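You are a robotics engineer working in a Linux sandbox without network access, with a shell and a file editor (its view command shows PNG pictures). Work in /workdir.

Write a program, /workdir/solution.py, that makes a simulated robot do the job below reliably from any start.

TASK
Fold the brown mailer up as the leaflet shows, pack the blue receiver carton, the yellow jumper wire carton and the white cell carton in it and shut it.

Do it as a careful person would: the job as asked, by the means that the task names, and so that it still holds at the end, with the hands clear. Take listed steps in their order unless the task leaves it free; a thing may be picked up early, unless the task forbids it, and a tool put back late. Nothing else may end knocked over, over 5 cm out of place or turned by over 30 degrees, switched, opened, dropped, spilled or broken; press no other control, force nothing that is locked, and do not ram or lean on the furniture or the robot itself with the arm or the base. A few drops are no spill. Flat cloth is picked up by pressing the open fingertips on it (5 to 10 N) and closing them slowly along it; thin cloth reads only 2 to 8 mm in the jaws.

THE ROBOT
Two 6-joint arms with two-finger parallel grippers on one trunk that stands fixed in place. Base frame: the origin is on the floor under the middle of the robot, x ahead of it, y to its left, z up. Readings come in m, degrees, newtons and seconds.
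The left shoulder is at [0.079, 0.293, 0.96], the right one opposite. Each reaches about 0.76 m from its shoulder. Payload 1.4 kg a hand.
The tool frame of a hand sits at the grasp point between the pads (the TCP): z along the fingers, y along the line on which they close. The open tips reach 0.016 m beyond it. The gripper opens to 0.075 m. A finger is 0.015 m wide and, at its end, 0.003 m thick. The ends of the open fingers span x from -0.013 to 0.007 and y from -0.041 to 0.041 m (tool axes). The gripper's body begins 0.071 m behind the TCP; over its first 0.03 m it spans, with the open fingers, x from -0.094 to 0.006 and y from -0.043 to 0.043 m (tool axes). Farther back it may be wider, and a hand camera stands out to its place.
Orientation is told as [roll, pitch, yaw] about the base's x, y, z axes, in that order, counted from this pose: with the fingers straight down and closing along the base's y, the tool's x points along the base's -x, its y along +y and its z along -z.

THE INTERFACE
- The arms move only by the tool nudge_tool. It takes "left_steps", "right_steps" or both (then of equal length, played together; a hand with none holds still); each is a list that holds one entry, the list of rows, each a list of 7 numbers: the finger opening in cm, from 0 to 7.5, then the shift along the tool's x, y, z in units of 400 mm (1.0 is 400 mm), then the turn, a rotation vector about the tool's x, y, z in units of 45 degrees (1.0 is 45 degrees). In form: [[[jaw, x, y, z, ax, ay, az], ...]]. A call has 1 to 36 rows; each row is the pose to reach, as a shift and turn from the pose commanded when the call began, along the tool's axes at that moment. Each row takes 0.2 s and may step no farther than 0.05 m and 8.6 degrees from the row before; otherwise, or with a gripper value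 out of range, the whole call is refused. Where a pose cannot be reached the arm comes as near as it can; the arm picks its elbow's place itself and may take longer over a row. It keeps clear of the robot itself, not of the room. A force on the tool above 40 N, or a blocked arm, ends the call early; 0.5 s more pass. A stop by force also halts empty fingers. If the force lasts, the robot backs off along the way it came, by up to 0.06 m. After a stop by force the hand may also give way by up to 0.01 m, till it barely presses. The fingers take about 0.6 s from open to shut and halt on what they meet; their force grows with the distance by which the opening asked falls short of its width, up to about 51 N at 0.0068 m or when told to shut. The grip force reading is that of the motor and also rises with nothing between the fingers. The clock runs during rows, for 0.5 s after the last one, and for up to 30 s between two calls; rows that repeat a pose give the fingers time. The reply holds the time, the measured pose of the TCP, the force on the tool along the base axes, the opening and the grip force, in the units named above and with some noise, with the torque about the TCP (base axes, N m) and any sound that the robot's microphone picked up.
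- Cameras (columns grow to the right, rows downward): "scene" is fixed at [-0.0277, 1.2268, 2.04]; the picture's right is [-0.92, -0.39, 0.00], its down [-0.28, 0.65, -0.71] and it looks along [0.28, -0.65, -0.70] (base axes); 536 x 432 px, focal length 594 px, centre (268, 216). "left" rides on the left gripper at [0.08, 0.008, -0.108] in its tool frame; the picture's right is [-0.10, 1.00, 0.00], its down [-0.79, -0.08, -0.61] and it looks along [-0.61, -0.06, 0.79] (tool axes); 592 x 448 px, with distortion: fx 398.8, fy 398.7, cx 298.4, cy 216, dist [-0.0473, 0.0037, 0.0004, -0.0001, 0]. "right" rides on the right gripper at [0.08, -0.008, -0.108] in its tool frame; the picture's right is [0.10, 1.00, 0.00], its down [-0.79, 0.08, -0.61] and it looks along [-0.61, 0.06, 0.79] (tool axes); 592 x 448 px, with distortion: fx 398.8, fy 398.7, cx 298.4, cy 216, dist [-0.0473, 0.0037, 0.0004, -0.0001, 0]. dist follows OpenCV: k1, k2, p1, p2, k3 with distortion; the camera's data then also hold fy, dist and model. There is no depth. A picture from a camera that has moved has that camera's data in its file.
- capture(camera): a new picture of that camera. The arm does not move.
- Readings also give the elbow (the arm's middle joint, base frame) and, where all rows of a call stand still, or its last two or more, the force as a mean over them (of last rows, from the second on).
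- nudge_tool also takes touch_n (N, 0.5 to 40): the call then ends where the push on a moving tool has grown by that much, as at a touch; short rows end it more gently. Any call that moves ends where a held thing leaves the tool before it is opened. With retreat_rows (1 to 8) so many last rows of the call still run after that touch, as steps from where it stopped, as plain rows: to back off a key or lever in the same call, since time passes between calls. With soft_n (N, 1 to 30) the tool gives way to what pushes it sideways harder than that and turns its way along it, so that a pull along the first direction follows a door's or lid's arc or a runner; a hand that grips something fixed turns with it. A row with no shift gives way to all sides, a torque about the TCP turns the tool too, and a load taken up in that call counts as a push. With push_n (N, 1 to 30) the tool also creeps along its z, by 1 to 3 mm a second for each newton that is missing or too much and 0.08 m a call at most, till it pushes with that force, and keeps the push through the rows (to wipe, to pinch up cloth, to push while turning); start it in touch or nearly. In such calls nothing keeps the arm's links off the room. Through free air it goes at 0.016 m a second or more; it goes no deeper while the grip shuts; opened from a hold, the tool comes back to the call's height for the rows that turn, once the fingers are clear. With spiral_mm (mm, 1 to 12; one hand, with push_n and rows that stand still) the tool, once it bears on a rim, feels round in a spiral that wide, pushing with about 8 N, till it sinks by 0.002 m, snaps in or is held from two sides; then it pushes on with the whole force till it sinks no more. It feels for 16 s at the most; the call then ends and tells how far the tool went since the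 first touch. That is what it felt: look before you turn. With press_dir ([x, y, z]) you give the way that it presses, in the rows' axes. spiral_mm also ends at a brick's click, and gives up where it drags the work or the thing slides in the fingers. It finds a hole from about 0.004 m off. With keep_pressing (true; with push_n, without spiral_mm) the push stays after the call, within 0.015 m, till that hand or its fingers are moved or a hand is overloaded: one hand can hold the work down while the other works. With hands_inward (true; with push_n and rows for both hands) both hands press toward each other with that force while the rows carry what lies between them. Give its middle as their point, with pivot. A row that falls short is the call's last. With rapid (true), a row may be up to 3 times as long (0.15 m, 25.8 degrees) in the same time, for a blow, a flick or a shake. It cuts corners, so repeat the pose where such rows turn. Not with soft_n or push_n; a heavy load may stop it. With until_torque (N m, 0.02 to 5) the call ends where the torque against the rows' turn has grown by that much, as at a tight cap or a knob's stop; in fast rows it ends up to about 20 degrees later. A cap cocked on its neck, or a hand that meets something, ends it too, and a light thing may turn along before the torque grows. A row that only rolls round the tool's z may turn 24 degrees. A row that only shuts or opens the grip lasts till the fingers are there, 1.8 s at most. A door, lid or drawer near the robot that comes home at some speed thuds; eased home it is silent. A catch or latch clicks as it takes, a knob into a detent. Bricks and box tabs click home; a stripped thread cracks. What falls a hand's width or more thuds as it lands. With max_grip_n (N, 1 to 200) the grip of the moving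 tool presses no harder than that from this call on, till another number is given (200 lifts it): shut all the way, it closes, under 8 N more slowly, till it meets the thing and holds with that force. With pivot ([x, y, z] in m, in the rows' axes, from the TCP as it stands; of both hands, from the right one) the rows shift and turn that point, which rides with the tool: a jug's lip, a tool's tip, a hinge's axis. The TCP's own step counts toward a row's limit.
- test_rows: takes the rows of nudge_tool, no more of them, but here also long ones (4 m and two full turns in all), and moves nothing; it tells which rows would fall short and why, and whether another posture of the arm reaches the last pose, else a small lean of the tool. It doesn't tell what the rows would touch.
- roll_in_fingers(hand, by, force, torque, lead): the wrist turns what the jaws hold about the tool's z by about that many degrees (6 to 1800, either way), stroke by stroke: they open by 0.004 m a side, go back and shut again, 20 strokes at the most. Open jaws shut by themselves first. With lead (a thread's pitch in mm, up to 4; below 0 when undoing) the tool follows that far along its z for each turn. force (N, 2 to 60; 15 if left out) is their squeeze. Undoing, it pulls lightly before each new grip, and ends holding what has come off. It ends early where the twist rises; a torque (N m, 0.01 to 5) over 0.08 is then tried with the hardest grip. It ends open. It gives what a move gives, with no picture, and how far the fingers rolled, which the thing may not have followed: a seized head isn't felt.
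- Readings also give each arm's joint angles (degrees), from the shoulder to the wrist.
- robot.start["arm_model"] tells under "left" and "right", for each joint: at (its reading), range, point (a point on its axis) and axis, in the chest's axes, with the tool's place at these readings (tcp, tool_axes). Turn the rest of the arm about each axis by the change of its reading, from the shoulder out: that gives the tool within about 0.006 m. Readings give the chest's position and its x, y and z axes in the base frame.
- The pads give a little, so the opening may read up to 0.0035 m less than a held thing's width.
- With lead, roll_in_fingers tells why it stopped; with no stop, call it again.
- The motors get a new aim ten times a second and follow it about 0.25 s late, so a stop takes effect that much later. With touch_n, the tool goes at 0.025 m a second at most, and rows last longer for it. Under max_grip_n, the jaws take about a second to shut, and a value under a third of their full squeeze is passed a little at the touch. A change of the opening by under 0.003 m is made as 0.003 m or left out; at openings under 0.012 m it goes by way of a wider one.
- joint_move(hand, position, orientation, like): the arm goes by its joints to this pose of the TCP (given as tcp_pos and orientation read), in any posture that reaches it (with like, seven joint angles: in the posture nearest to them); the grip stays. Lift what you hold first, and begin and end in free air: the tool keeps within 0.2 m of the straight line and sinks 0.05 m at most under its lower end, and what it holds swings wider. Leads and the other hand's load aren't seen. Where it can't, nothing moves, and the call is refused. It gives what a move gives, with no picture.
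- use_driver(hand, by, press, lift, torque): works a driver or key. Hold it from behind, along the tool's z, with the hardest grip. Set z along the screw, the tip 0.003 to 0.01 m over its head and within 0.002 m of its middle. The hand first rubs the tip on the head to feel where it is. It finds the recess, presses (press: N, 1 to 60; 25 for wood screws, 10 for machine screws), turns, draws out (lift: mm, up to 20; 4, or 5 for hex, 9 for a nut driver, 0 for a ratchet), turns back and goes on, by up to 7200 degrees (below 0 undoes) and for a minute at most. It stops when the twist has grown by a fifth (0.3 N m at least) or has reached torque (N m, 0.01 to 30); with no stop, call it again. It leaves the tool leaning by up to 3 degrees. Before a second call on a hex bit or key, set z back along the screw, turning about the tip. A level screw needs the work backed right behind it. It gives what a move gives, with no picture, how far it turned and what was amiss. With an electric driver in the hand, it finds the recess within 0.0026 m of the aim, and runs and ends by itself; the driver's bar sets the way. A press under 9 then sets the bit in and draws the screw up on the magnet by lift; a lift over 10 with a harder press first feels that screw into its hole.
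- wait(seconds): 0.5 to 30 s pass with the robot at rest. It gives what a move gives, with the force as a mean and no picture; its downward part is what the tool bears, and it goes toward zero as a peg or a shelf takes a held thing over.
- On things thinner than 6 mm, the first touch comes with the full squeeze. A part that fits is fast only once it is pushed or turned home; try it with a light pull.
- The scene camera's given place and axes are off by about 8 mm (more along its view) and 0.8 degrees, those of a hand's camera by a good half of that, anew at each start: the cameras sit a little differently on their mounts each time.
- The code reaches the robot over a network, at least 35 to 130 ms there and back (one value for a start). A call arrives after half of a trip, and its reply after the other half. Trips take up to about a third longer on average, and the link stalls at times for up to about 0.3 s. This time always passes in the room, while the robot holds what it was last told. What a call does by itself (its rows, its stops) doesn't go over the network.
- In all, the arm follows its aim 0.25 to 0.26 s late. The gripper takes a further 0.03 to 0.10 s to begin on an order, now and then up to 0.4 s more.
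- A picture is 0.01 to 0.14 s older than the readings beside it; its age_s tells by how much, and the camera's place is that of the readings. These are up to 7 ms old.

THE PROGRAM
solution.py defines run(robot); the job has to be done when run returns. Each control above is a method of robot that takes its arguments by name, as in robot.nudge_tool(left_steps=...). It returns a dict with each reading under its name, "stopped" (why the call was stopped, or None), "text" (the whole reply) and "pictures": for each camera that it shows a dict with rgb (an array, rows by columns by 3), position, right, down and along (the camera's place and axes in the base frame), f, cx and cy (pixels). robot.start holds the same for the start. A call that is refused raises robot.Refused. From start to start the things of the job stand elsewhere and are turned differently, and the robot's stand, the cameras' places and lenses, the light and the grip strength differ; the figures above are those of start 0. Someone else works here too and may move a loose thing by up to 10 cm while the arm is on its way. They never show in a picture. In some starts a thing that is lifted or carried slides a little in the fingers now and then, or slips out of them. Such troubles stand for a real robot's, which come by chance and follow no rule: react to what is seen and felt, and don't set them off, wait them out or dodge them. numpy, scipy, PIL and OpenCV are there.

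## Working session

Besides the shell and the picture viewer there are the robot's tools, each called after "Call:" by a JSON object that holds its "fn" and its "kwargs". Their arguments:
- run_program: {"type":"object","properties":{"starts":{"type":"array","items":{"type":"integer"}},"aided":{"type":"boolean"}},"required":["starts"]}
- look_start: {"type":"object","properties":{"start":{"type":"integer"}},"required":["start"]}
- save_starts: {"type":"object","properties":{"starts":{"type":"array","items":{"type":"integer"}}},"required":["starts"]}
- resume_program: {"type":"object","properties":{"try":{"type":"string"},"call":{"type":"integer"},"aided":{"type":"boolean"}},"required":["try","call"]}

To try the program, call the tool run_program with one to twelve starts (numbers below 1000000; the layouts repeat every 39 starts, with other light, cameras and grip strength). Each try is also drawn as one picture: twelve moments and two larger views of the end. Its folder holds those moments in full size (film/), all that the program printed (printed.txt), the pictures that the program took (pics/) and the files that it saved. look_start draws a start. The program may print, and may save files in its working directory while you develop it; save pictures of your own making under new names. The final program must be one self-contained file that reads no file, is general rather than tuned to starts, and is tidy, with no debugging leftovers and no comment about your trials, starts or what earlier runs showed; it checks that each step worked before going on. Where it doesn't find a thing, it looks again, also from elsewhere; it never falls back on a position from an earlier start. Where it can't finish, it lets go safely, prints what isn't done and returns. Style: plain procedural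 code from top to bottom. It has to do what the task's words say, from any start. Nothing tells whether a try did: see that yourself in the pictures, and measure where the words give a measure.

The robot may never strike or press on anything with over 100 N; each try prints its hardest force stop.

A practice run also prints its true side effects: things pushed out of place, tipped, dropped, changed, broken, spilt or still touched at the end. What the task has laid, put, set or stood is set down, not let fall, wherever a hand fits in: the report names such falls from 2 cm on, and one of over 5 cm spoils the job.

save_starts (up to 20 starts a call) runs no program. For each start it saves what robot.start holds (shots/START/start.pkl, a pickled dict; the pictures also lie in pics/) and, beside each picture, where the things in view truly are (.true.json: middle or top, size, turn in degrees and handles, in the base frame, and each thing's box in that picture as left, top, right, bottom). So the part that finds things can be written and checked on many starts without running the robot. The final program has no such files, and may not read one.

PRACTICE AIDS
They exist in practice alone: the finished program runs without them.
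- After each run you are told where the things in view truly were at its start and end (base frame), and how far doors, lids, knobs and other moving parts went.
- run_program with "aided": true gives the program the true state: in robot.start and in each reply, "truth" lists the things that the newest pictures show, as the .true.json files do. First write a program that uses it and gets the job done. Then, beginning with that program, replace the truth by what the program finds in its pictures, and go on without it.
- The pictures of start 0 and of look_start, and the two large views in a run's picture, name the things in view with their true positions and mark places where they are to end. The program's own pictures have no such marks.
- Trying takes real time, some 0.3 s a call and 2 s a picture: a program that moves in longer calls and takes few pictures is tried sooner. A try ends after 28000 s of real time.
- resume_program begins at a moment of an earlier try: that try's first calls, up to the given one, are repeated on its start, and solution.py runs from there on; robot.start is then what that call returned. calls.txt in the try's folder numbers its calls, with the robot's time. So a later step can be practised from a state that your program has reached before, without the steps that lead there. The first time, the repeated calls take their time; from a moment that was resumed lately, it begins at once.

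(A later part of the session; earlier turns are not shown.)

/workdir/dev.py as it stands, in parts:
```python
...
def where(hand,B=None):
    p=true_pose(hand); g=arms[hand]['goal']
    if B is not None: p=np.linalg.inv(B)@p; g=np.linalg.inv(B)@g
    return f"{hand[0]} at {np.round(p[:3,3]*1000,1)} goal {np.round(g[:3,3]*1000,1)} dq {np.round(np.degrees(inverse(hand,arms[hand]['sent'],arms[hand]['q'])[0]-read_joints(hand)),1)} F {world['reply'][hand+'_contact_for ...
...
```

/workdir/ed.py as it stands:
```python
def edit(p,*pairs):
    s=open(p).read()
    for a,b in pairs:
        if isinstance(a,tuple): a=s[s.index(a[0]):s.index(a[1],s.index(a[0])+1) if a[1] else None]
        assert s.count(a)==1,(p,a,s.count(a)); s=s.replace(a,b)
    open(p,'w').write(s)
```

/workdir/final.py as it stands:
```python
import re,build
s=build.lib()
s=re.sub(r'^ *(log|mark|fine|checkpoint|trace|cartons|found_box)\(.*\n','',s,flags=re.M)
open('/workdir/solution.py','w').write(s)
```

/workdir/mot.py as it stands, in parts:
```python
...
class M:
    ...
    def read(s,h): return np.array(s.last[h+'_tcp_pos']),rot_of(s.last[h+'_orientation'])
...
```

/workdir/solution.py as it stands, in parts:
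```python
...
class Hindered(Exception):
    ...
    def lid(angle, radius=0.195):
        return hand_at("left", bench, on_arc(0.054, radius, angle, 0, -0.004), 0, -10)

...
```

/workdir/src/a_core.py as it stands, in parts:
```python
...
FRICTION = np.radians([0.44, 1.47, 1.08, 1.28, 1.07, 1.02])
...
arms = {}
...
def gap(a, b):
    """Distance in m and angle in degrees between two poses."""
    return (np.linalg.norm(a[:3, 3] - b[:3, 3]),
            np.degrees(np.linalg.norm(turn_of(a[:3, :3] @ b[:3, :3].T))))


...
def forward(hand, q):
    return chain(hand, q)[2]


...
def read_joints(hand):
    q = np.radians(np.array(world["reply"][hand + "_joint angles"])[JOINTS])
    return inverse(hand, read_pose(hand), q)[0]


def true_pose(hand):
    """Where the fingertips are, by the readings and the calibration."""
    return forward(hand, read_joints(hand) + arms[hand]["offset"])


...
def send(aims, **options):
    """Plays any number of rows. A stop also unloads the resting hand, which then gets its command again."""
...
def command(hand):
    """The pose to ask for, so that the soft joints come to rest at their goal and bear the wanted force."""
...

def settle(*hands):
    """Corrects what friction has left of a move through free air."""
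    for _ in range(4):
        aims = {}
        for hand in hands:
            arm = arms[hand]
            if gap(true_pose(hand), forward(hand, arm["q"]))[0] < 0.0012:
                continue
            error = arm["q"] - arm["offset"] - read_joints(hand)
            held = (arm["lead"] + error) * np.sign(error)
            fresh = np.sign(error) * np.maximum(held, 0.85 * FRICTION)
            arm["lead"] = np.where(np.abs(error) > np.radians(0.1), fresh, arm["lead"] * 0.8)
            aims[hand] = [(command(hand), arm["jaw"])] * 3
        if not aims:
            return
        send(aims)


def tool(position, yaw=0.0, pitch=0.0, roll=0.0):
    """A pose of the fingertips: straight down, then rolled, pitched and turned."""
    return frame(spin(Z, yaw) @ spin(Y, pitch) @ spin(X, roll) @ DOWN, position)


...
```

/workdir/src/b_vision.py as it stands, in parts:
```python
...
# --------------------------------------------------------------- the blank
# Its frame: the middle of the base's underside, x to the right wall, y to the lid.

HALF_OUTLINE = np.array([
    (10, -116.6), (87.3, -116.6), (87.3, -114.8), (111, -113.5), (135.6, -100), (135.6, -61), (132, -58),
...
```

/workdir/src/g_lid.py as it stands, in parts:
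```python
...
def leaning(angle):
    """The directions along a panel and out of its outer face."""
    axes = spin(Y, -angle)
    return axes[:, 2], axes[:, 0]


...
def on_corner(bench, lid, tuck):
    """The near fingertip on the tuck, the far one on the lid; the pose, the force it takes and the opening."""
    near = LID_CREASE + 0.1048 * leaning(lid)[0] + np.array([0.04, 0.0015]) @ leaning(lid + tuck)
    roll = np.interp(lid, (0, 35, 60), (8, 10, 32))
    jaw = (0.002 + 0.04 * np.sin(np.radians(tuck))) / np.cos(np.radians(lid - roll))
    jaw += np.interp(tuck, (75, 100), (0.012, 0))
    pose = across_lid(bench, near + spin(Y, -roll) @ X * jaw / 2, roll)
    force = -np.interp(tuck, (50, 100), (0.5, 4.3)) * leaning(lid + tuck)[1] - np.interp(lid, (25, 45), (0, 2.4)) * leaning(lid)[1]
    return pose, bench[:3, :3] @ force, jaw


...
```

```bash
cd /workdir && python3 - <<'EOF'
from ed import edit
edit('src/a_core.py',("def settle(*hands):","def settle(hand):"))
s=open('src/a_core.py').read()
i=s.index('def settle(hand):'); j=s.index('def tool(')
print(s[i:j])
s=s[:i]+'''def settle(hand):
    """Corrects what friction has left of a move through free air."""
    arm = arms[hand]
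    for _ in range(4):
        if gap(true_pose(hand), forward(hand, arm["q"]))[0] < 0.0012:
            return
        error = arm["q"] - arm["offset"] - read_joints(hand)
        held = (arm["lead"] + error) * np.sign(error)
        fresh = np.sign(error) * np.maximum(held, 0.85 * FRICTION)
        arm["lead"] = np.where(np.abs(error) > np.radians(0.1), fresh, arm["lead"] * 0.8)
        send({hand: [(command(hand), arm["jaw"])] * 3})


'''+s[j:]
open('src/a_core.py','w').write(s)
edit('src/b_vision.py',("# Its frame: the middle of the base's underside, x to the right wall, y to the lid.\n\nHALF","\nHALF"))
edit('src/g_lid.py',("    force = -np.interp(tuck, (50, 100), (0.5, 4.3)) * leaning(lid + tuck)[1] - np.interp(lid, (25, 45), (0, 2.4)) * leaning(lid)[1]",
"    force = -np.interp(tuck, (50, 100), (0.5, 4.3)) * leaning(lid + tuck)[1]\n    force -= np.interp(lid, (25, 45), (0, 2.4)) * leaning(lid)[1]"))
EOF
python3 final.py; python3 lint.py; md5sum solution.py; cp solution.py final_v1.py; rm -rf src_bak_0600; cp -r src src_bak_0600
```

```text
def settle(hand):
    """Corrects what friction has left of a move through free air."""
    for _ in range(4):
        aims = {}
        for hand in hands:
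            arm = arms[hand]
            if gap(true_pose(hand), forward(hand, arm["q"]))[0] < 0.0012:
                continue
            error = arm["q"] - arm["offset"] - read_joints(hand)
            held = (arm["lead"] + error) * np.sign(error)
            fresh = np.sign(error) * np.maximum(held, 0.85 * FRICTION)
            arm["lead"] = np.where(np.abs(error) > np.radians(0.1), fresh, arm["lead"] * 0.8)
            aims[hand] = [(command(hand), arm["jaw"])] * 3
        if not aims:
            return
        send(aims)



unused top []
dups []
long []
[(2264, '            print(f"Stopped: {trouble}. Not done: " + "; ".join(name for name, _ in JOB[number:]) + ".")'), (2266, '    print("The mailer is folded, packed and shut.")')]
6a8f429e166ee5d42dfb897a1c75caa6  solution.py
```

Call:
{"fn": "run_program", "kwargs": {"starts": [403,404,405,406,407,408,409,410,411,412,413,414]}}

```text
start 403: the program ran to its end; ended at 1635 s after 733 calls; force stops 0; side effects: none; picture: runs/129_start403/film.png
truly, at the start (base frame, m): brown mailer middle [0.426, 0.113, 0.741], turned -101.0 degrees; blue receiver carton middle [0.313, -0.247, 0.748], turned -74.0 degrees; brown mailer inside top [0.43, 0.113, 0.743], turned -101.0 degrees; yellow jumper wire carton middle [0.401, -0.191, 0.748], turned -33.0 degrees; white cell carton middle [0.533, -0.146, 0.749], turned -80.0 degrees; brown mailer right front ear middle [0.323, 0.02, 0.741], turned to -0.0 degrees (shut 90.0, open 0.0); brown mailer front wall middle [0.343, 0.129, 0.741], turned to 0.0 degrees (shut 90.0, open 0.0); brown mailer right inner wall middle [0.39, -0.075, 0.741], turned to 0.0 degrees (shut 90.0, open 0.0); brown mailer right outer wall middle [0.403, -0.007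, 0.741], turned to -0.0 degrees (shut 90.0, open 0.0); brown mailer right wall top middle [0.397, -0.041, 0.741], turned to 0.0 degrees (shut 90.0, open 0.0); brown mailer left front ear middle [0.365, 0.238, 0.741], turned to -0.0 degrees (shut 90.0, open 0.0); brown mailer right back ear middle [0.488, -0.012, 0.741], turned to 0.0 degrees (shut 90.0, open 0.0); brown mailer left outer wall middle [0.449, 0.234, 0.741], turned to -0.0 degrees (shut 90.0, open 0.0); brown mailer back wall middle [0.511, 0.097, 0.741], turned to -0.0 degrees (shut 90.0, open 0.0); brown mailer left wall top middle [0.456, 0.268, 0.741], turned to 0.0 degrees (shut 90.0, open 0.0); brown mailer left back ear middle [0.53, 0.207, 0.741], turned to 0.0 degrees (shut 90.0, open 0.0)
truly, at the end (base frame, m): brown mailer left wall top middle [0.434, 0.239, 0.804], turned to 92.9 degrees (shut 90.0, open 0.0); brown mailer left outer wall middle [0.434, 0.242, 0.773], turned to 89.6 degrees (shut 90.0, open 0.0); brown mailer left lid wing middle [0.436, 0.231, 0.779], turned to 90.4 degrees (shut 90.0, open 0.0); brown mailer front wall middle [0.383, 0.149, 0.773], turned to 89.4 degrees (shut 90.0, open 0.0); brown mailer tuck flap middle [0.386, 0.149, 0.772], turned to 88.1 degrees (shut 90.0, open 0.0); brown mailer lid middle [0.438, 0.151, 0.802], turned to 91.4 degrees (shut 90.0, open 0.0); brown mailer back wall middle [0.491, 0.153, 0.773], turned to 91.0 degrees (shut 90.0, open 0.0); brown mailer right wall top middle [0.441, 0.064, 0.805], turned to 86.1 degrees (shut 90.0, open 0.0); brown mailer right inner wall middle [0.441, 0.067, 0.774], turned to 93.2 degrees (shut 90.0, open 0.0); brown mailer right outer wall middle [0.441, 0.06, 0.773], turned to 89.6 degrees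 (shut 90.0, open 0.0); wing nut middle [0.13, -0.702, 0.784], turned 180.0 degrees; steel parts dish middle [0.13, -0.72, 0.781], turned 180.0 degrees; top left desk drawer middle [0.001, -0.506, 0.618], slid to 0.0 (shut 0.0, open 0.33); orange t-shirt middle [0.535, 0.65, 0.742], its own corners (two of the hem, then the upper outer ends) [[0.292, 0.8, 0.742], [0.315, 0.468, 0.742], [0.667, 0.406, 0.743], [0.632, 0.91, 0.743]], the middle of its top edge [0.737, 0.664, 0.742], 100% lying open
truly, parts that move: brown mailer right front ear turns from 90 (shut) to 0 (open) degrees: -0 at the start, -1.1 to 150.2 on the way, 89.5 at the end; brown mailer front wall turns from 90 (shut) to 0 (open) degrees: 0 at the start, 0 to 139.1 on the way, 89.4 at the end; brown mailer right inner wall turns from 90 (shut) to 0 (open) degrees: 0 at the start, 0 to 110.7 on the way, 93.2 at the end; brown mailer right outer wall turns from 90 (shut) to 0 (open) degrees: -0 at the start, -0.4 to 90.4 on the way, 89.6 at the end; brown mailer right wall top turns from 90 (shut) to 0 (open) degrees: 0 at the start, -0.1 to 99.1 on the way, 86.1 at the end; brown mailer left front ear turns from 90 (shut) to 0 (open) degrees: -0 at the start, -8.7 to 147.1 on the way, 89.5 at the end; brown mailer right back ear turns from 90 (shut) to 0 (open) degrees: 0 at the start, -28.5 to 161.9 on the way, 89.9 at the end; brown mailer left outer wall turns from 90 (shut) to 0 (open) degrees: -0 at the start, -0 to 90.4 on the way, 89.6 at the end
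The mailer is folded, packed and shut.

start 404: the program ran to its end; ended at 2118 s after 912 calls; force stops 0; side effects: none; picture: runs/129_start404/film.png
truly, at the start (base frame, m): brown mailer middle [0.461, 0.131, 0.741], turned -64.0 degrees; blue receiver carton middle [0.37, -0.072, 0.748], turned -121.0 degrees; brown mailer inside top [0.465, 0.133, 0.743], turned -64.0 degrees; yellow jumper wire carton middle [0.376, -0.158, 0.748], turned 55.0 degrees; white cell carton middle [0.508, -0.149, 0.749], turned 51.0 degrees; brown mailer left front ear middle [0.337, 0.194, 0.741], turned to -0.0 degrees (shut 90.0, open 0.0); brown mailer left outer wall middle [0.407, 0.241, 0.741], turned to -0.0 degrees (shut 90.0, open 0.0); brown mailer front wall middle [0.385, 0.094, 0.741], turned to 0.0 degrees (shut 90.0, open 0.0); brown mailer left wall top middle [0.392, 0.272, 0.741], turned to 0.0 degrees (shut 90.0, open 0.0); brown mailer left inner wall middle [0.376, 0.303, 0.741], turned to 0.0 degrees (shut 90.0, open 0.0); brown mailer left back ear middle [0.487, 0.268, 0.741], turned to 0.0 degrees (shut 90.0, open 0.0); brown mailer right front ear middle [0.435, -0.006, 0.741], turned to -0.0 degrees (shut 90.0, open 0.0); brown mailer back wall middle [0.538, 0.169, 0.741], turned to -0.0 degrees (shut 90.0, open 0.0); brown mailer right outer wall middle [0.515, 0.021, 0.741], turned to -0.0 degrees (shut 90.0, open 0.0); brown mailer right wall top middle [0.531, -0.01, 0.741], turned to 0.0 degrees (shut 90.0, open 0.0); brown mailer right inner wall middle [0.546, -0.041, 0.741], turned to 0.0 degrees (shut 90.0, open 0.0)
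truly, at the end (base frame, m): brown mailer middle [0.446, 0.145, 0.741], turned -91.0 degrees; blue receiver carton middle [0.447, 0.193, 0.751], turned -91.0 degrees; yellow jumper wire carton middle [0.44, 0.103, 0.751], turned 84.0 degrees; white cell carton middle [0.449, 0.151, 0.752], turned 88.0 degrees; brown mailer tuck flap middle [0.387, 0.147, 0.855], turned to 56.0 degrees (shut 90.0, open 0.0); brown mailer left lid wing middle [0.444, 0.224, 0.816], turned to 91.3 degrees (shut 90.0, open 0.0); brown mailer left wall top middle [0.448, 0.233, 0.805], turned to 84.9 degrees (shut 90.0, open 0.0); brown mailer left outer wall middle [0.448, 0.236, 0.773], turned to 89.6 degrees (shut 90.0, open 0.0); brown mailer left inner wall middle [0.448, 0.229, 0.774], turned to 94.4 degrees (shut 90.0, open 0.0); brown mailer front wall middle [0.392, 0.147, 0.773], turned to 90.8 degrees (shut 90.0, open 0.0); brown mailer lid middle [0.456, 0.145, 0.835], turned to 54.0 degrees (shut 90.0, open 0.0); steel parts dish middle [0.18, -0.62, 0.781], turned 180.0 degrees; brown mailer right lid wing middle [0.44, 0.068, 0.816], turned to 95.4 degrees (shut 90.0, open 0.0); brown mailer back wall middle [0.499, 0.144, 0.773], turned to 90.9 degrees (shut 90.0, open 0.0); brown mailer right wall top middle [0.444, 0.058, 0.804], turned to 94.1 degrees (shut 90.0, open 0.0); top left desk drawer middle [0.051, -0.406, 0.618], slid to 0.0 (shut 0.0, open 0.33)
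truly, parts that move: brown mailer left front ear turns from 90 (shut) to 0 (open) degrees: -0 at the start, -10.5 to 146.9 on the way, 89.5 at the end; brown mailer left outer wall turns from 90 (shut) to 0 (open) degrees: -0 at the start, -0 to 90.4 on the way, 89.6 at the end; brown mailer front wall turns from 90 (shut) to 0 (open) degrees: 0 at the start, 0 to 140 on the way, 90.8 at the end; brown mailer left wall top turns from 90 (shut) to 0 (open) degrees: 0 at the start, 0 to 99.4 on the way, 84.9 at the end; brown mailer left inner wall turns from 90 (shut) to 0 (open) degrees: 0 at the start, 0 to 110.6 on the way, 94.4 at the end; brown mailer left back ear turns from 90 (shut) to 0 (open) degrees: 0 at the start, -27.9 to 149.4 on the way, 89.5 at the end; brown mailer right front ear turns from 90 (shut) to 0 (open) degrees: -0 at the start, -10.5 to 150.8 on the way, 89.5 at the end; brown mailer back wall turns from 90 (shut) to 0 (open) degrees: -0 at the start, -0.1 to 147 on the way, 90.9 at the end
Stopped: the mailer's panel 'lid' doesn't stay folded. Not done: shut the lid; park the hands.

start 405: the program ran to its end; ended at 1582 s after 720 calls; force stops 0; side effects: none; picture: runs/129_start405/film.png
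truly, at the start (base frame, m): brown mailer middle [0.421, 0.1, 0.741], turned -114.0 degrees; blue receiver carton middle [0.51, -0.243, 0.748], turned 113.0 degrees; brown mailer inside top [0.425, 0.099, 0.743], turned -114.0 degrees; yellow jumper wire carton middle [0.36, -0.244, 0.748], turned 133.0 degrees; white cell carton middle [0.453, -0.159, 0.749], turned 177.0 degrees; brown mailer right front ear middle [0.3, 0.032, 0.741], turned to -0.0 degrees (shut 90.0, open 0.0); brown mailer front wall middle [0.343, 0.134, 0.741], turned to 0.0 degrees (shut 90.0, open 0.0); brown mailer right outer wall middle [0.372, -0.012, 0.741], turned to -0.0 degrees (shut 90.0, open 0.0); brown mailer right wall top middle [0.359, -0.044, 0.741], turned to 0.0 degrees (shut 90.0, open 0.0); brown mailer right inner wall middle [0.345, -0.075, 0.741], turned to 0.0 degrees (shut 90.0, open 0.0); brown mailer left front ear middle [0.389, 0.236, 0.741], turned to -0.0 degrees (shut 90.0, open 0.0); wing nut middle [0.13, -0.702, 0.784], turned 180.0 degrees; brown mailer right back ear middle [0.454, -0.035, 0.741], turned to 0.0 degrees (shut 90.0, open 0.0); brown mailer back wall middle [0.5, 0.066, 0.741], turned to -0.0 degrees (shut 90.0, open 0.0); steel parts dish middle [0.13, -0.72, 0.781], turned 180.0 degrees; brown mailer left outer wall middle [0.47, 0.213, 0.741], turned to -0.0 degrees (shut 90.0, open 0.0)
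truly, at the end (base frame, m): brown mailer middle [0.439, 0.151, 0.741], turned -88.0 degrees; brown mailer left wall top middle [0.437, 0.239, 0.804], turned to 93.4 degrees (shut 90.0, open 0.0); brown mailer left outer wall middle [0.436, 0.242, 0.773], turned to 89.6 degrees (shut 90.0, open 0.0); brown mailer left lid wing middle [0.438, 0.23, 0.779], turned to 92.5 degrees (shut 90.0, open 0.0); brown mailer left inner wall middle [0.437, 0.235, 0.773], turned to 86.0 degrees (shut 90.0, open 0.0); brown mailer front wall middle [0.385, 0.149, 0.773], turned to 89.4 degrees (shut 90.0, open 0.0); brown mailer tuck flap middle [0.388, 0.15, 0.772], turned to 88.2 degrees (shut 90.0, open 0.0); brown mailer lid middle [0.44, 0.151, 0.802], turned to 91.4 degrees (shut 90.0, open 0.0); brown mailer back wall middle [0.493, 0.153, 0.773], turned to 91.0 degrees (shut 90.0, open 0.0); brown mailer right wall top middle [0.442, 0.064, 0.805], turned to 82.7 degrees (shut 90.0, open 0.0); brown mailer right inner wall middle [0.442, 0.067, 0.774], turned to 96.6 degrees (shut 90.0, open 0.0); brown mailer right outer wall middle [0.442, 0.06, 0.773], turned to 89.6 degrees (shut 90.0, open 0.0); wing nut middle [0.13, -0.702, 0.784], turned 180.0 degrees; steel parts dish middle [0.13, -0.72, 0.781], turned 180.0 degrees; nut middle [0.15, -0.738, 0.778], turned -170.0 degrees; top left desk drawer middle [0.001, -0.506, 0.618], slid to 0.0 (shut 0.0, open 0.33)
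truly, parts that move: brown mailer right front ear turns from 90 (shut) to 0 (open) degrees: -0 at the start, -1.1 to 147.4 on the way, 89.5 at the end; brown mailer front wall turns from 90 (shut) to 0 (open) degrees: 0 at the start, 0 to 136.8 on the way, 89.4 at the end; brown mailer right outer wall turns from 90 (shut) to 0 (open) degrees: -0 at the start, -0 to 90.4 on the way, 89.6 at the end; brown mailer right wall top turns from 90 (shut) to 0 (open) degrees: 0 at the start, -0.1 to 98.5 on the way, 82.7 at the end; brown mailer right inner wall turns from 90 (shut) to 0 (open) degrees: 0 at the start, 0 to 108.5 on the way, 96.6 at the end; brown mailer left front ear turns from 90 (shut) to 0 (open) degrees: -0 at the start, -4.2 to 150.6 on the way, 89.5 at the end; brown mailer right back ear turns from 90 (shut) to 0 (open) degrees: 0 at the start, -27.9 to 160.2 on the way, 89.5 at the end; brown mailer back wall turns from 90 (shut) to 0 (open) degrees: -0 at the start, -0 to 147.1 on the way, 91 at the end
The mailer is folded, packed and shut.

start 406: the program ran to its end; ended at 1693 s after 770 calls; force stops 0; side effects: none; picture: runs/129_start406/film.png
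truly, at the start (base frame, m): brown mailer middle [0.453, 0.102, 0.741], turned -12.0 degrees; blue receiver carton middle [0.434, -0.113, 0.748], turned 30.0 degrees; brown mailer inside top [0.454, 0.106, 0.743], turned -12.0 degrees; yellow jumper wire carton middle [0.551, -0.148, 0.748], turned 18.0 degrees; white cell carton middle [0.302, -0.062, 0.749], turned 143.0 degrees; brown mailer left wall top middle [0.3, 0.135, 0.741], turned to -0.0 degrees (shut 90.0, open 0.0); brown mailer left outer wall middle [0.334, 0.128, 0.741], turned to -0.0 degrees (shut 90.0, open 0.0); brown mailer left inner wall middle [0.266, 0.142, 0.741], turned to -0.0 degrees (shut 90.0, open 0.0); brown mailer left front ear middle [0.327, 0.043, 0.741], turned to -0.0 degrees (shut 90.0, open 0.0); brown mailer left back ear middle [0.362, 0.207, 0.741], turned to 0.0 degrees (shut 90.0, open 0.0); brown mailer front wall middle [0.435, 0.018, 0.741], turned to 0.0 degrees (shut 90.0, open 0.0); brown mailer back wall middle [0.472, 0.185, 0.741], turned to -0.0 degrees (shut 90.0, open 0.0); brown mailer left lid wing middle [0.389, 0.289, 0.741], turned to 0.0 degrees (shut 90.0, open 0.0); brown mailer lid middle [0.489, 0.267, 0.741], turned to -0.0 degrees (shut 90.0, open 0.0); brown mailer right front ear middle [0.544, -0.004, 0.741], turned to -0.0 degrees (shut 90.0, open 0.0); brown mailer right outer wall middle [0.573, 0.076, 0.741], turned to -0.0 degrees (shut 90.0, open 0.0)
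truly, at the end (base frame, m): brown mailer middle [0.438, 0.149, 0.741], turned -89.0 degrees; white cell carton middle [0.36, -0.14, 0.749], turned 136.0 degrees; brown mailer left wall top middle [0.437, 0.237, 0.804], turned to 91.7 degrees (shut 90.0, open 0.0); brown mailer left outer wall middle [0.437, 0.24, 0.773], turned to 89.6 degrees (shut 90.0, open 0.0); brown mailer left lid wing middle [0.438, 0.228, 0.779], turned to 90.5 degrees (shut 90.0, open 0.0); brown mailer front wall middle [0.384, 0.148, 0.773], turned to 89.4 degrees (shut 90.0, open 0.0); brown mailer tuck flap middle [0.387, 0.148, 0.772], turned to 88.2 degrees (shut 90.0, open 0.0); brown mailer lid middle [0.439, 0.149, 0.802], turned to 91.4 degrees (shut 90.0, open 0.0); steel parts dish middle [0.13, -0.62, 0.781], turned 180.0 degrees; brown mailer back wall middle [0.491, 0.15, 0.773], turned to 91.0 degrees (shut 90.0, open 0.0); brown mailer right wall top middle [0.439, 0.061, 0.805], turned to 80.5 degrees (shut 90.0, open 0.0); brown mailer right inner wall middle [0.439, 0.065, 0.775], turned to 98.9 degrees (shut 90.0, open 0.0); brown mailer right outer wall middle [0.44, 0.058, 0.773], turned to 89.6 degrees (shut 90.0, open 0.0); top left desk drawer middle [0.001, -0.406, 0.618], slid to 0.0 (shut 0.0, open 0.33)
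truly, parts that move: brown mailer left wall top turns from 90 (shut) to 0 (open) degrees: -0 at the start, -0.1 to 98.6 on the way, 91.7 at the end; brown mailer left outer wall turns from 90 (shut) to 0 (open) degrees: -0 at the start, -0.1 to 90.4 on the way, 89.6 at the end; brown mailer left inner wall turns from 90 (shut) to 0 (open) degrees: -0 at the start, -0 to 106.2 on the way, 87.6 at the end; brown mailer left front ear turns from 90 (shut) to 0 (open) degrees: -0 at the start, -7.1 to 147.8 on the way, 89.5 at the end; brown mailer left back ear turns from 90 (shut) to 0 (open) degrees: 0 at the start, -28.3 to 154.5 on the way, 89.5 at the end; brown mailer front wall turns from 90 (shut) to 0 (open) degrees: 0 at the start, 0 to 138.4 on the way, 89.4 at the end; brown mailer back wall turns from 90 (shut) to 0 (open) degrees: -0 at the start, -0 to 147.2 on the way, 91 at the end; brown mailer left lid wing turns from 90 (shut) to 0 (open) degrees: 0 at the start, -1.6 to 151.4 on the way, 90.5 at the end
The mailer is folded, packed and shut.

start 407: the program ran to its end; ended at 1676 s after 773 calls; force stops 0; side effects: none; picture: runs/129_start407/film.png
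truly, at the start (base frame, m): brown mailer middle [0.371, 0.094, 0.741], turned -28.0 degrees; blue receiver carton middle [0.306, -0.109, 0.748], turned -163.0 degrees; brown mailer inside top [0.373, 0.097, 0.743], turned -28.0 degrees; yellow jumper wire carton middle [0.63, -0.095, 0.748], turned 175.0 degrees; white cell carton middle [0.508, -0.099, 0.749], turned 155.0 degrees; brown mailer left outer wall middle [0.263, 0.152, 0.741], turned to -0.0 degrees (shut 90.0, open 0.0); brown mailer left wall top middle [0.232, 0.168, 0.741], turned to -0.0 degrees (shut 90.0, open 0.0); brown mailer left front ear middle [0.233, 0.072, 0.741], turned to -0.0 degrees (shut 90.0, open 0.0); brown mailer left back ear middle [0.313, 0.22, 0.741], turned to 0.0 degrees (shut 90.0, open 0.0); brown mailer front wall middle [0.331, 0.019, 0.741], turned to 0.0 degrees (shut 90.0, open 0.0); brown mailer back wall middle [0.411, 0.169, 0.741], turned to -0.0 degrees (shut 90.0, open 0.0); brown mailer left inner wall middle [0.202, 0.184, 0.741], turned to -0.0 degrees (shut 90.0, open 0.0); brown mailer right front ear middle [0.429, -0.033, 0.741], turned to -0.0 degrees (shut 90.0, open 0.0); brown mailer left lid wing middle [0.36, 0.292, 0.741], turned to 0.0 degrees (shut 90.0, open 0.0); brown mailer lid middle [0.451, 0.243, 0.741], turned to -0.0 degrees (shut 90.0, open 0.0); brown mailer right outer wall middle [0.479, 0.036, 0.741], turned to -0.0 degrees (shut 90.0, open 0.0)
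truly, at the end (base frame, m): brown mailer left wall top middle [0.436, 0.238, 0.804], turned to 92.1 degrees (shut 90.0, open 0.0); brown mailer left outer wall middle [0.435, 0.241, 0.773], turned to 89.6 degrees (shut 90.0, open 0.0); brown mailer left lid wing middle [0.437, 0.229, 0.779], turned to 91.3 degrees (shut 90.0, open 0.0); brown mailer front wall middle [0.383, 0.149, 0.773], turned to 89.4 degrees (shut 90.0, open 0.0); brown mailer tuck flap middle [0.386, 0.149, 0.772], turned to 88.1 degrees (shut 90.0, open 0.0); brown mailer lid middle [0.438, 0.15, 0.802], turned to 91.4 degrees (shut 90.0, open 0.0); brown mailer back wall middle [0.491, 0.151, 0.773], turned to 91.0 degrees (shut 90.0, open 0.0); brown mailer right wall top middle [0.439, 0.063, 0.804], turned to 92.5 degrees (shut 90.0, open 0.0); brown mailer right lid wing middle [0.44, 0.072, 0.779], turned to 92.4 degrees (shut 90.0, open 0.0); brown mailer right inner wall middle [0.439, 0.067, 0.773], turned to 86.8 degrees (shut 90.0, open 0.0); brown mailer right outer wall middle [0.439, 0.059, 0.773], turned to 89.6 degrees (shut 90.0, open 0.0)
truly, parts that move: brown mailer left outer wall turns from 90 (shut) to 0 (open) degrees: -0 at the start, -0 to 90.4 on the way, 89.6 at the end; brown mailer left wall top turns from 90 (shut) to 0 (open) degrees: -0 at the start, -0.1 to 98.8 on the way, 92.1 at the end; brown mailer left front ear turns from 90 (shut) to 0 (open) degrees: -0 at the start, -8.3 to 146.3 on the way, 89.5 at the end; brown mailer left back ear turns from 90 (shut) to 0 (open) degrees: 0 at the start, -28.7 to 150.5 on the way, 89.5 at the end; brown mailer front wall turns from 90 (shut) to 0 (open) degrees: 0 at the start, 0 to 138.9 on the way, 89.4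 at the end; brown mailer back wall turns from 90 (shut) to 0 (open) degrees: -0 at the start, -0 to 147.3 on the way, 91 at the end; brown mailer left inner wall turns from 90 (shut) to 0 (open) degrees: -0 at the start, -0 to 107.1 on the way, 87.2 at the end; brown mailer right front ear turns from 90 (shut) to 0 (open) degrees: -0 at the start, -8.3 to 147.1 on the way, 89.5 at the end
The mailer is folded, packed and shut.

start 408: the program ran to its end; ended at 1771 s after 796 calls; force stops 0; side effects: none; picture: runs/129_start408/film.png
truly, at the start (base frame, m): brown mailer middle [0.5, 0.179, 0.741], turned 177.0 degrees; blue receiver carton middle [0.289, -0.176, 0.748], turned 48.0 degrees; brown mailer inside top [0.499, 0.175, 0.743], turned 177.0 degrees; yellow jumper wire carton middle [0.346, -0.081, 0.748], turned -59.0 degrees; white cell carton middle [0.585, -0.161, 0.749], turned 119.0 degrees; brown mailer right inner wall middle [0.308, 0.19, 0.741], turned to 0.0 degrees (shut 90.0, open 0.0); brown mailer right wall top middle [0.343, 0.188, 0.741], turned to 0.0 degrees (shut 90.0, open 0.0); brown mailer right back ear middle [0.384, 0.101, 0.741], turned to 0.0 degrees (shut 90.0, open 0.0); brown mailer right outer wall middle [0.377, 0.186, 0.741], turned to -0.0 degrees (shut 90.0, open 0.0); brown mailer right lid wing middle [0.387, 0.015, 0.741], turned to 0.0 degrees (shut 90.0, open 0.0); brown mailer right front ear middle [0.393, 0.269, 0.741], turned to -0.0 degrees (shut 90.0, open 0.0); brown mailer tuck flap middle [0.485, -0.071, 0.741], turned to -0.0 degrees (shut 90.0, open 0.0); brown mailer back wall middle [0.495, 0.093, 0.741], turned to -0.0 degrees (shut 90.0, open 0.0); brown mailer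 lid middle [0.49, 0.009, 0.741], turned to -0.0 degrees (shut 90.0, open 0.0); brown mailer front wall middle [0.505, 0.264, 0.741], turned to 0.0 degrees (shut 90.0, open 0.0); brown mailer left back ear middle [0.606, 0.088, 0.741], turned to 0.0 degrees (shut 90.0, open 0.0)
truly, at the end (base frame, m): brown mailer middle [0.443, 0.151, 0.741], turned -90.0 degrees; brown mailer left wall top middle [0.442, 0.239, 0.804], turned to 92.9 degrees (shut 90.0, open 0.0); brown mailer left outer wall middle [0.442, 0.242, 0.773], turned to 89.6 degrees (shut 90.0, open 0.0); brown mailer left lid wing middle [0.444, 0.231, 0.779], turned to 89.0 degrees (shut 90.0, open 0.0); brown mailer front wall middle [0.388, 0.151, 0.773], turned to 89.4 degrees (shut 90.0, open 0.0); brown mailer tuck flap middle [0.391, 0.151, 0.772], turned to 88.1 degrees (shut 90.0, open 0.0); brown mailer lid middle [0.443, 0.151, 0.802], turned to 91.4 degrees (shut 90.0, open 0.0); steel parts dish middle [0.13, -0.62, 0.781], turned 180.0 degrees; brown mailer back wall middle [0.496, 0.151, 0.773], turned to 91.0 degrees (shut 90.0, open 0.0); brown mailer right wall top middle [0.443, 0.063, 0.805], turned to 80.7 degrees (shut 90.0, open 0.0); brown mailer right inner wall middle [0.443, 0.067, 0.775], turned to 98.6 degrees (shut 90.0, open 0.0); brown mailer right outer wall middle [0.443, 0.06, 0.773], turned to 89.6 degrees (shut 90.0, open 0.0); top left desk drawer middle [0.001, -0.406, 0.618], slid to 0.0 (shut 0.0, open 0.33)
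truly, parts that move: brown mailer right inner wall turns from 90 (shut) to 0 (open) degrees: 0 at the start, 0 to 110.6 on the way, 98.6 at the end; brown mailer right wall top turns from 90 (shut) to 0 (open) degrees: 0 at the start, -0.1 to 98.1 on the way, 80.7 at the end; brown mailer right back ear turns from 90 (shut) to 0 (open) degrees: 0 at the start, -29 to 163 on the way, 89.7 at the end; brown mailer right outer wall turns from 90 (shut) to 0 (open) degrees: -0 at the start, -0 to 90.4 on the way, 89.6 at the end; brown mailer right lid wing turns from 90 (shut) to 0 (open) degrees: 0 at the start, -0.4 to 150.7 on the way, 89.9 at the end; brown mailer right front ear turns from 90 (shut) to 0 (open) degrees: -0 at the start, -1.1 to 146.6 on the way, 89.5 at the end; brown mailer tuck flap turns from 90 (shut) to 0 (open) degrees: -0 at the start, -0 to 120.2 on the way, 88.1 at the end; brown mailer back wall turns from 90 (shut) to 0 (open) degrees: -0 at the start, -0 to 147.3 on the way, 91 at the end
The mailer is folded, packed and shut.

start 409: the program ran to its end; ended at 1778 s after 777 calls; force stops 0; side effects: none; picture: runs/129_start409/film.png
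truly, at the start (base frame, m): brown mailer middle [0.426, 0.142, 0.741], turned -40.0 degrees; blue receiver carton middle [0.402, -0.057, 0.748], turned 145.0 degrees; brown mailer inside top [0.428, 0.145, 0.743], turned -40.0 degrees; yellow jumper wire carton middle [0.742, -0.156, 0.748], turned -54.0 degrees; white cell carton middle [0.551, -0.126, 0.749], turned 36.0 degrees; brown mailer left front ear middle [0.286, 0.149, 0.741], turned to -0.0 degrees (shut 90.0, open 0.0); brown mailer front wall middle [0.371, 0.077, 0.741], turned to 0.0 degrees (shut 90.0, open 0.0); brown mailer left outer wall middle [0.332, 0.221, 0.741], turned to -0.0 degrees (shut 90.0, open 0.0); brown mailer left wall top middle [0.305, 0.243, 0.741], turned to -0.0 degrees (shut 90.0, open 0.0); brown mailer left inner wall middle [0.279, 0.265, 0.741], turned to -0.0 degrees (shut 90.0, open 0.0); wing nut middle [0.18, -0.602, 0.784], turned 180.0 degrees; brown mailer left back ear middle [0.394, 0.278, 0.741], turned to 0.0 degrees (shut 90.0, open 0.0); brown mailer right front ear middle [0.457, 0.006, 0.741], turned to -0.0 degrees (shut 90.0, open 0.0); brown mailer back wall middle [0.48, 0.208, 0.741], turned to -0.0 degrees (shut 90.0, open 0.0); steel parts dish middle [0.18, -0.62, 0.781], turned 180.0 degrees; nut middle [0.2, -0.638, 0.778], turned -170.0 degrees
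truly, at the end (base frame, m): brown mailer left wall top middle [0.436, 0.235, 0.804], turned to 90.9 degrees (shut 90.0, open 0.0); brown mailer left outer wall middle [0.436, 0.238, 0.773], turned to 89.6 degrees (shut 90.0, open 0.0); brown mailer left lid wing middle [0.438, 0.226, 0.779], turned to 90.4 degrees (shut 90.0, open 0.0); wing nut middle [0.18, -0.602, 0.784], turned 180.0 degrees; brown mailer front wall middle [0.384, 0.146, 0.773], turned to 89.4 degrees (shut 90.0, open 0.0); brown mailer tuck flap middle [0.387, 0.146, 0.772], turned to 88.2 degrees (shut 90.0, open 0.0); brown mailer lid middle [0.439, 0.147, 0.802], turned to 91.4 degrees (shut 90.0, open 0.0); steel parts dish middle [0.18, -0.62, 0.781], turned 180.0 degrees; nut middle [0.2, -0.638, 0.778], turned -170.0 degrees; nut middle [0.16, -0.64, 0.778], turned -140.0 degrees; brown mailer back wall middle [0.492, 0.148, 0.773], turned to 91.0 degrees (shut 90.0, open 0.0); brown mailer right wall top middle [0.44, 0.059, 0.805], turned to 86.6 degrees (shut 90.0, open 0.0); top left desk drawer middle [0.051, -0.406, 0.618], slid to 0.0 (shut 0.0, open 0.33); brown mailer right inner wall middle [0.44, 0.063, 0.774], turned to 92.8 degrees (shut 90.0, open 0.0); brown mailer right outer wall middle [0.44, 0.056, 0.773], turned to 89.6 degrees (shut 90.0, open 0.0)
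truly, parts that move: brown mailer left front ear turns from 90 (shut) to 0 (open) degrees: -0 at the start, -4.4 to 142.4 on the way, 89.5 at the end; brown mailer front wall turns from 90 (shut) to 0 (open) degrees: 0 at the start, 0 to 136.9 on the way, 89.4 at the end; brown mailer left outer wall turns from 90 (shut) to 0 (open) degrees: -0 at the start, -0.1 to 90.4 on the way, 89.6 at the end; brown mailer left wall top turns from 90 (shut) to 0 (open) degrees: -0 at the start, -0 to 99.4 on the way, 90.9 at the end; brown mailer left inner wall turns from 90 (shut) to 0 (open) degrees: -0 at the start, -0 to 110.2 on the way, 88.5 at the end; brown mailer left back ear turns from 90 (shut) to 0 (open) degrees: 0 at the start, -27.9 to 151.2 on the way, 89.5 at the end; brown mailer right front ear turns from 90 (shut) to 0 (open) degrees: -0 at the start, -4.4 to 148.2 on the way, 89.5 at the end; brown mailer back wall turns from 90 (shut) to 0 (open) degrees: -0 at the start, -0.1 to 146.9 on the way, 91 at the end
The mailer is folded, packed and shut.

start 410: the program ran to its end; ended at 1385 s after 593 calls; force stops 0; side effects: none; picture: runs/129_start410/film.png
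truly, at the start (base frame, m): brown mailer middle [0.449, 0.19, 0.741], turned -66.0 degrees; blue receiver carton middle [0.443, -0.068, 0.748], turned -128.0 degrees; brown mailer inside top [0.453, 0.192, 0.743], turned -66.0 degrees; yellow jumper wire carton middle [0.573, -0.125, 0.748], turned 29.0 degrees; white cell carton middle [0.711, -0.025, 0.749], turned -67.0 degrees; steel parts dish middle [0.18, -0.62, 0.781], turned 180.0 degrees; brown mailer left front ear middle [0.327, 0.258, 0.741], turned to -0.0 degrees (shut 90.0, open 0.0); brown mailer front wall middle [0.371, 0.156, 0.741], turned to 0.0 degrees (shut 90.0, open 0.0); brown mailer left outer wall middle [0.399, 0.302, 0.741], turned to -0.0 degrees (shut 90.0, open 0.0); brown mailer left wall top middle [0.385, 0.334, 0.741], turned to 0.0 degrees (shut 90.0, open 0.0); brown mailer right front ear middle [0.418, 0.055, 0.741], turned to -0.0 degrees (shut 90.0, open 0.0); brown mailer left inner wall middle [0.371, 0.365, 0.741], turned to 0.0 degrees (shut 90.0, open 0.0); brown mailer left back ear middle [0.48, 0.326, 0.741], turned to 0.0 degrees (shut 90.0, open 0.0); brown mailer right outer wall middle [0.499, 0.079, 0.741], turned to -0.0 degrees (shut 90.0, open 0.0); brown mailer back wall middle [0.527, 0.225, 0.741], turned to -0.0 degrees (shut 90.0, open 0.0); brown mailer right wall top middle [0.513, 0.047, 0.741], turned to 0.0 degrees (shut 90.0, open 0.0)
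truly, at the end (base frame, m): brown mailer middle [0.415, 0.069, 0.741], turned -90.0 degrees; blue receiver carton middle [0.429, -0.148, 0.748], turned -140.0 degrees; brown mailer inside top [0.419, 0.069, 0.743], turned -90.0 degrees; yellow jumper wire carton middle [0.65, -0.127, 0.748], turned 34.0 degrees; white cell carton middle [0.413, 0.102, 0.752], turned -90.0 degrees; brown mailer left wall top middle [0.416, 0.156, 0.805], turned to 88.2 degrees (shut 90.0, open 0.0); wing nut middle [0.18, -0.602, 0.784], turned 180.0 degrees; brown mailer left lid wing middle [0.471, 0.171, 0.857], turned to -0.7 degrees (shut 90.0, open 0.0); brown mailer left outer wall middle [0.416, 0.16, 0.773], turned to 89.6 degrees (shut 90.0, open 0.0); brown mailer left inner wall middle [0.415, 0.152, 0.774], turned to 91.1 degrees (shut 90.0, open 0.0); steel parts dish middle [0.18, -0.62, 0.781], turned 180.0 degrees; brown mailer left back ear middle [0.446, 0.156, 0.772], turned to 89.5 degrees (shut 90.0, open 0.0); nut middle [0.16, -0.64, 0.778], turned -140.0 degrees; brown mailer front wall middle [0.361, 0.069, 0.773], turned to 89.4 degrees (shut 90.0, open 0.0); brown mailer tuck flap middle [0.471, 0.068, 0.937], turned to 0.5 degrees (shut 90.0, open 0.0); brown mailer lid middle [0.47, 0.068, 0.857], turned to -0.3 degrees (shut 90.0, open 0.0)
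truly, parts that move: brown mailer left front ear turns from 90 (shut) to 0 (open) degrees: -0 at the start, -7.2 to 147 on the way, 89.5 at the end; brown mailer front wall turns from 90 (shut) to 0 (open) degrees: 0 at the start, 0 to 138.4 on the way, 89.4 at the end; brown mailer left outer wall turns from 90 (shut) to 0 (open) degrees: -0 at the start, -0 to 90.4 on the way, 89.6 at the end; brown mailer left wall top turns from 90 (shut) to 0 (open) degrees: 0 at the start, -0.1 to 98.7 on the way, 88.2 at the end; brown mailer right front ear turns from 90 (shut) to 0 (open) degrees: -0 at the start, -7.2 to 150.7 on the way, 89.5 at the end; brown mailer left inner wall turns from 90 (shut) to 0 (open) degrees: 0 at the start, 0 to 109.8 on the way, 91.1 at the end; brown mailer left back ear turns from 90 (shut) to 0 (open) degrees: 0 at the start, -28 to 150.3 on the way, 89.5 at the end; brown mailer right outer wall turns from 90 (shut) to 0 (open) degrees: -0 at the start, -0 to 90.4 on the way, 89.6 at the end
Stopped: there is no place at which the blue carton can be picked up. Not done: pack the cartons; fold the lid's wings and tuck; shut the lid; park the hands.

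start 411: the program ran to its end; ended at 1800 s after 812 calls; force stops 0; side effects: none; picture: runs/129_start411/film.png
truly, at the start (base frame, m): brown mailer middle [0.405, 0.147, 0.741], turned -102.0 degrees; blue receiver carton middle [0.476, -0.077, 0.748], turned -8.0 degrees; brown mailer inside top [0.409, 0.146, 0.743], turned -102.0 degrees; yellow jumper wire carton middle [0.603, -0.146, 0.748], turned -170.0 degrees; white cell carton middle [0.695, -0.034, 0.749], turned -34.0 degrees; brown mailer right inner wall middle [0.366, -0.04, 0.741], turned to 0.0 degrees (shut 90.0, open 0.0); brown mailer left front ear middle [0.345, 0.273, 0.741], turned to -0.0 degrees (shut 90.0, open 0.0); brown mailer left outer wall middle [0.43, 0.267, 0.741], turned to -0.0 degrees (shut 90.0, open 0.0); brown mailer front wall middle [0.321, 0.165, 0.741], turned to -0.0 degrees (shut 90.0, open 0.0); brown mailer right wall top middle [0.373, -0.007, 0.741], turned to 0.0 degrees (shut 90.0, open 0.0); brown mailer left wall top middle [0.437, 0.301, 0.741], turned to 0.0 degrees (shut 90.0, open 0.0); brown mailer right outer wall middle [0.38, 0.027, 0.741], turned to -0.0 degrees (shut 90.0, open 0.0); brown mailer left back ear middle [0.51, 0.239, 0.741], turned to 0.0 degrees (shut 90.0, open 0.0); brown mailer left inner wall middle [0.444, 0.335, 0.741], turned to 0.0 degrees (shut 90.0, open 0.0); brown mailer back wall middle [0.489, 0.13, 0.741], turned to -0.0 degrees (shut 90.0, open 0.0); brown mailer right front ear middle [0.3, 0.056, 0.741], turned to -0.0 degrees (shut 90.0, open 0.0)
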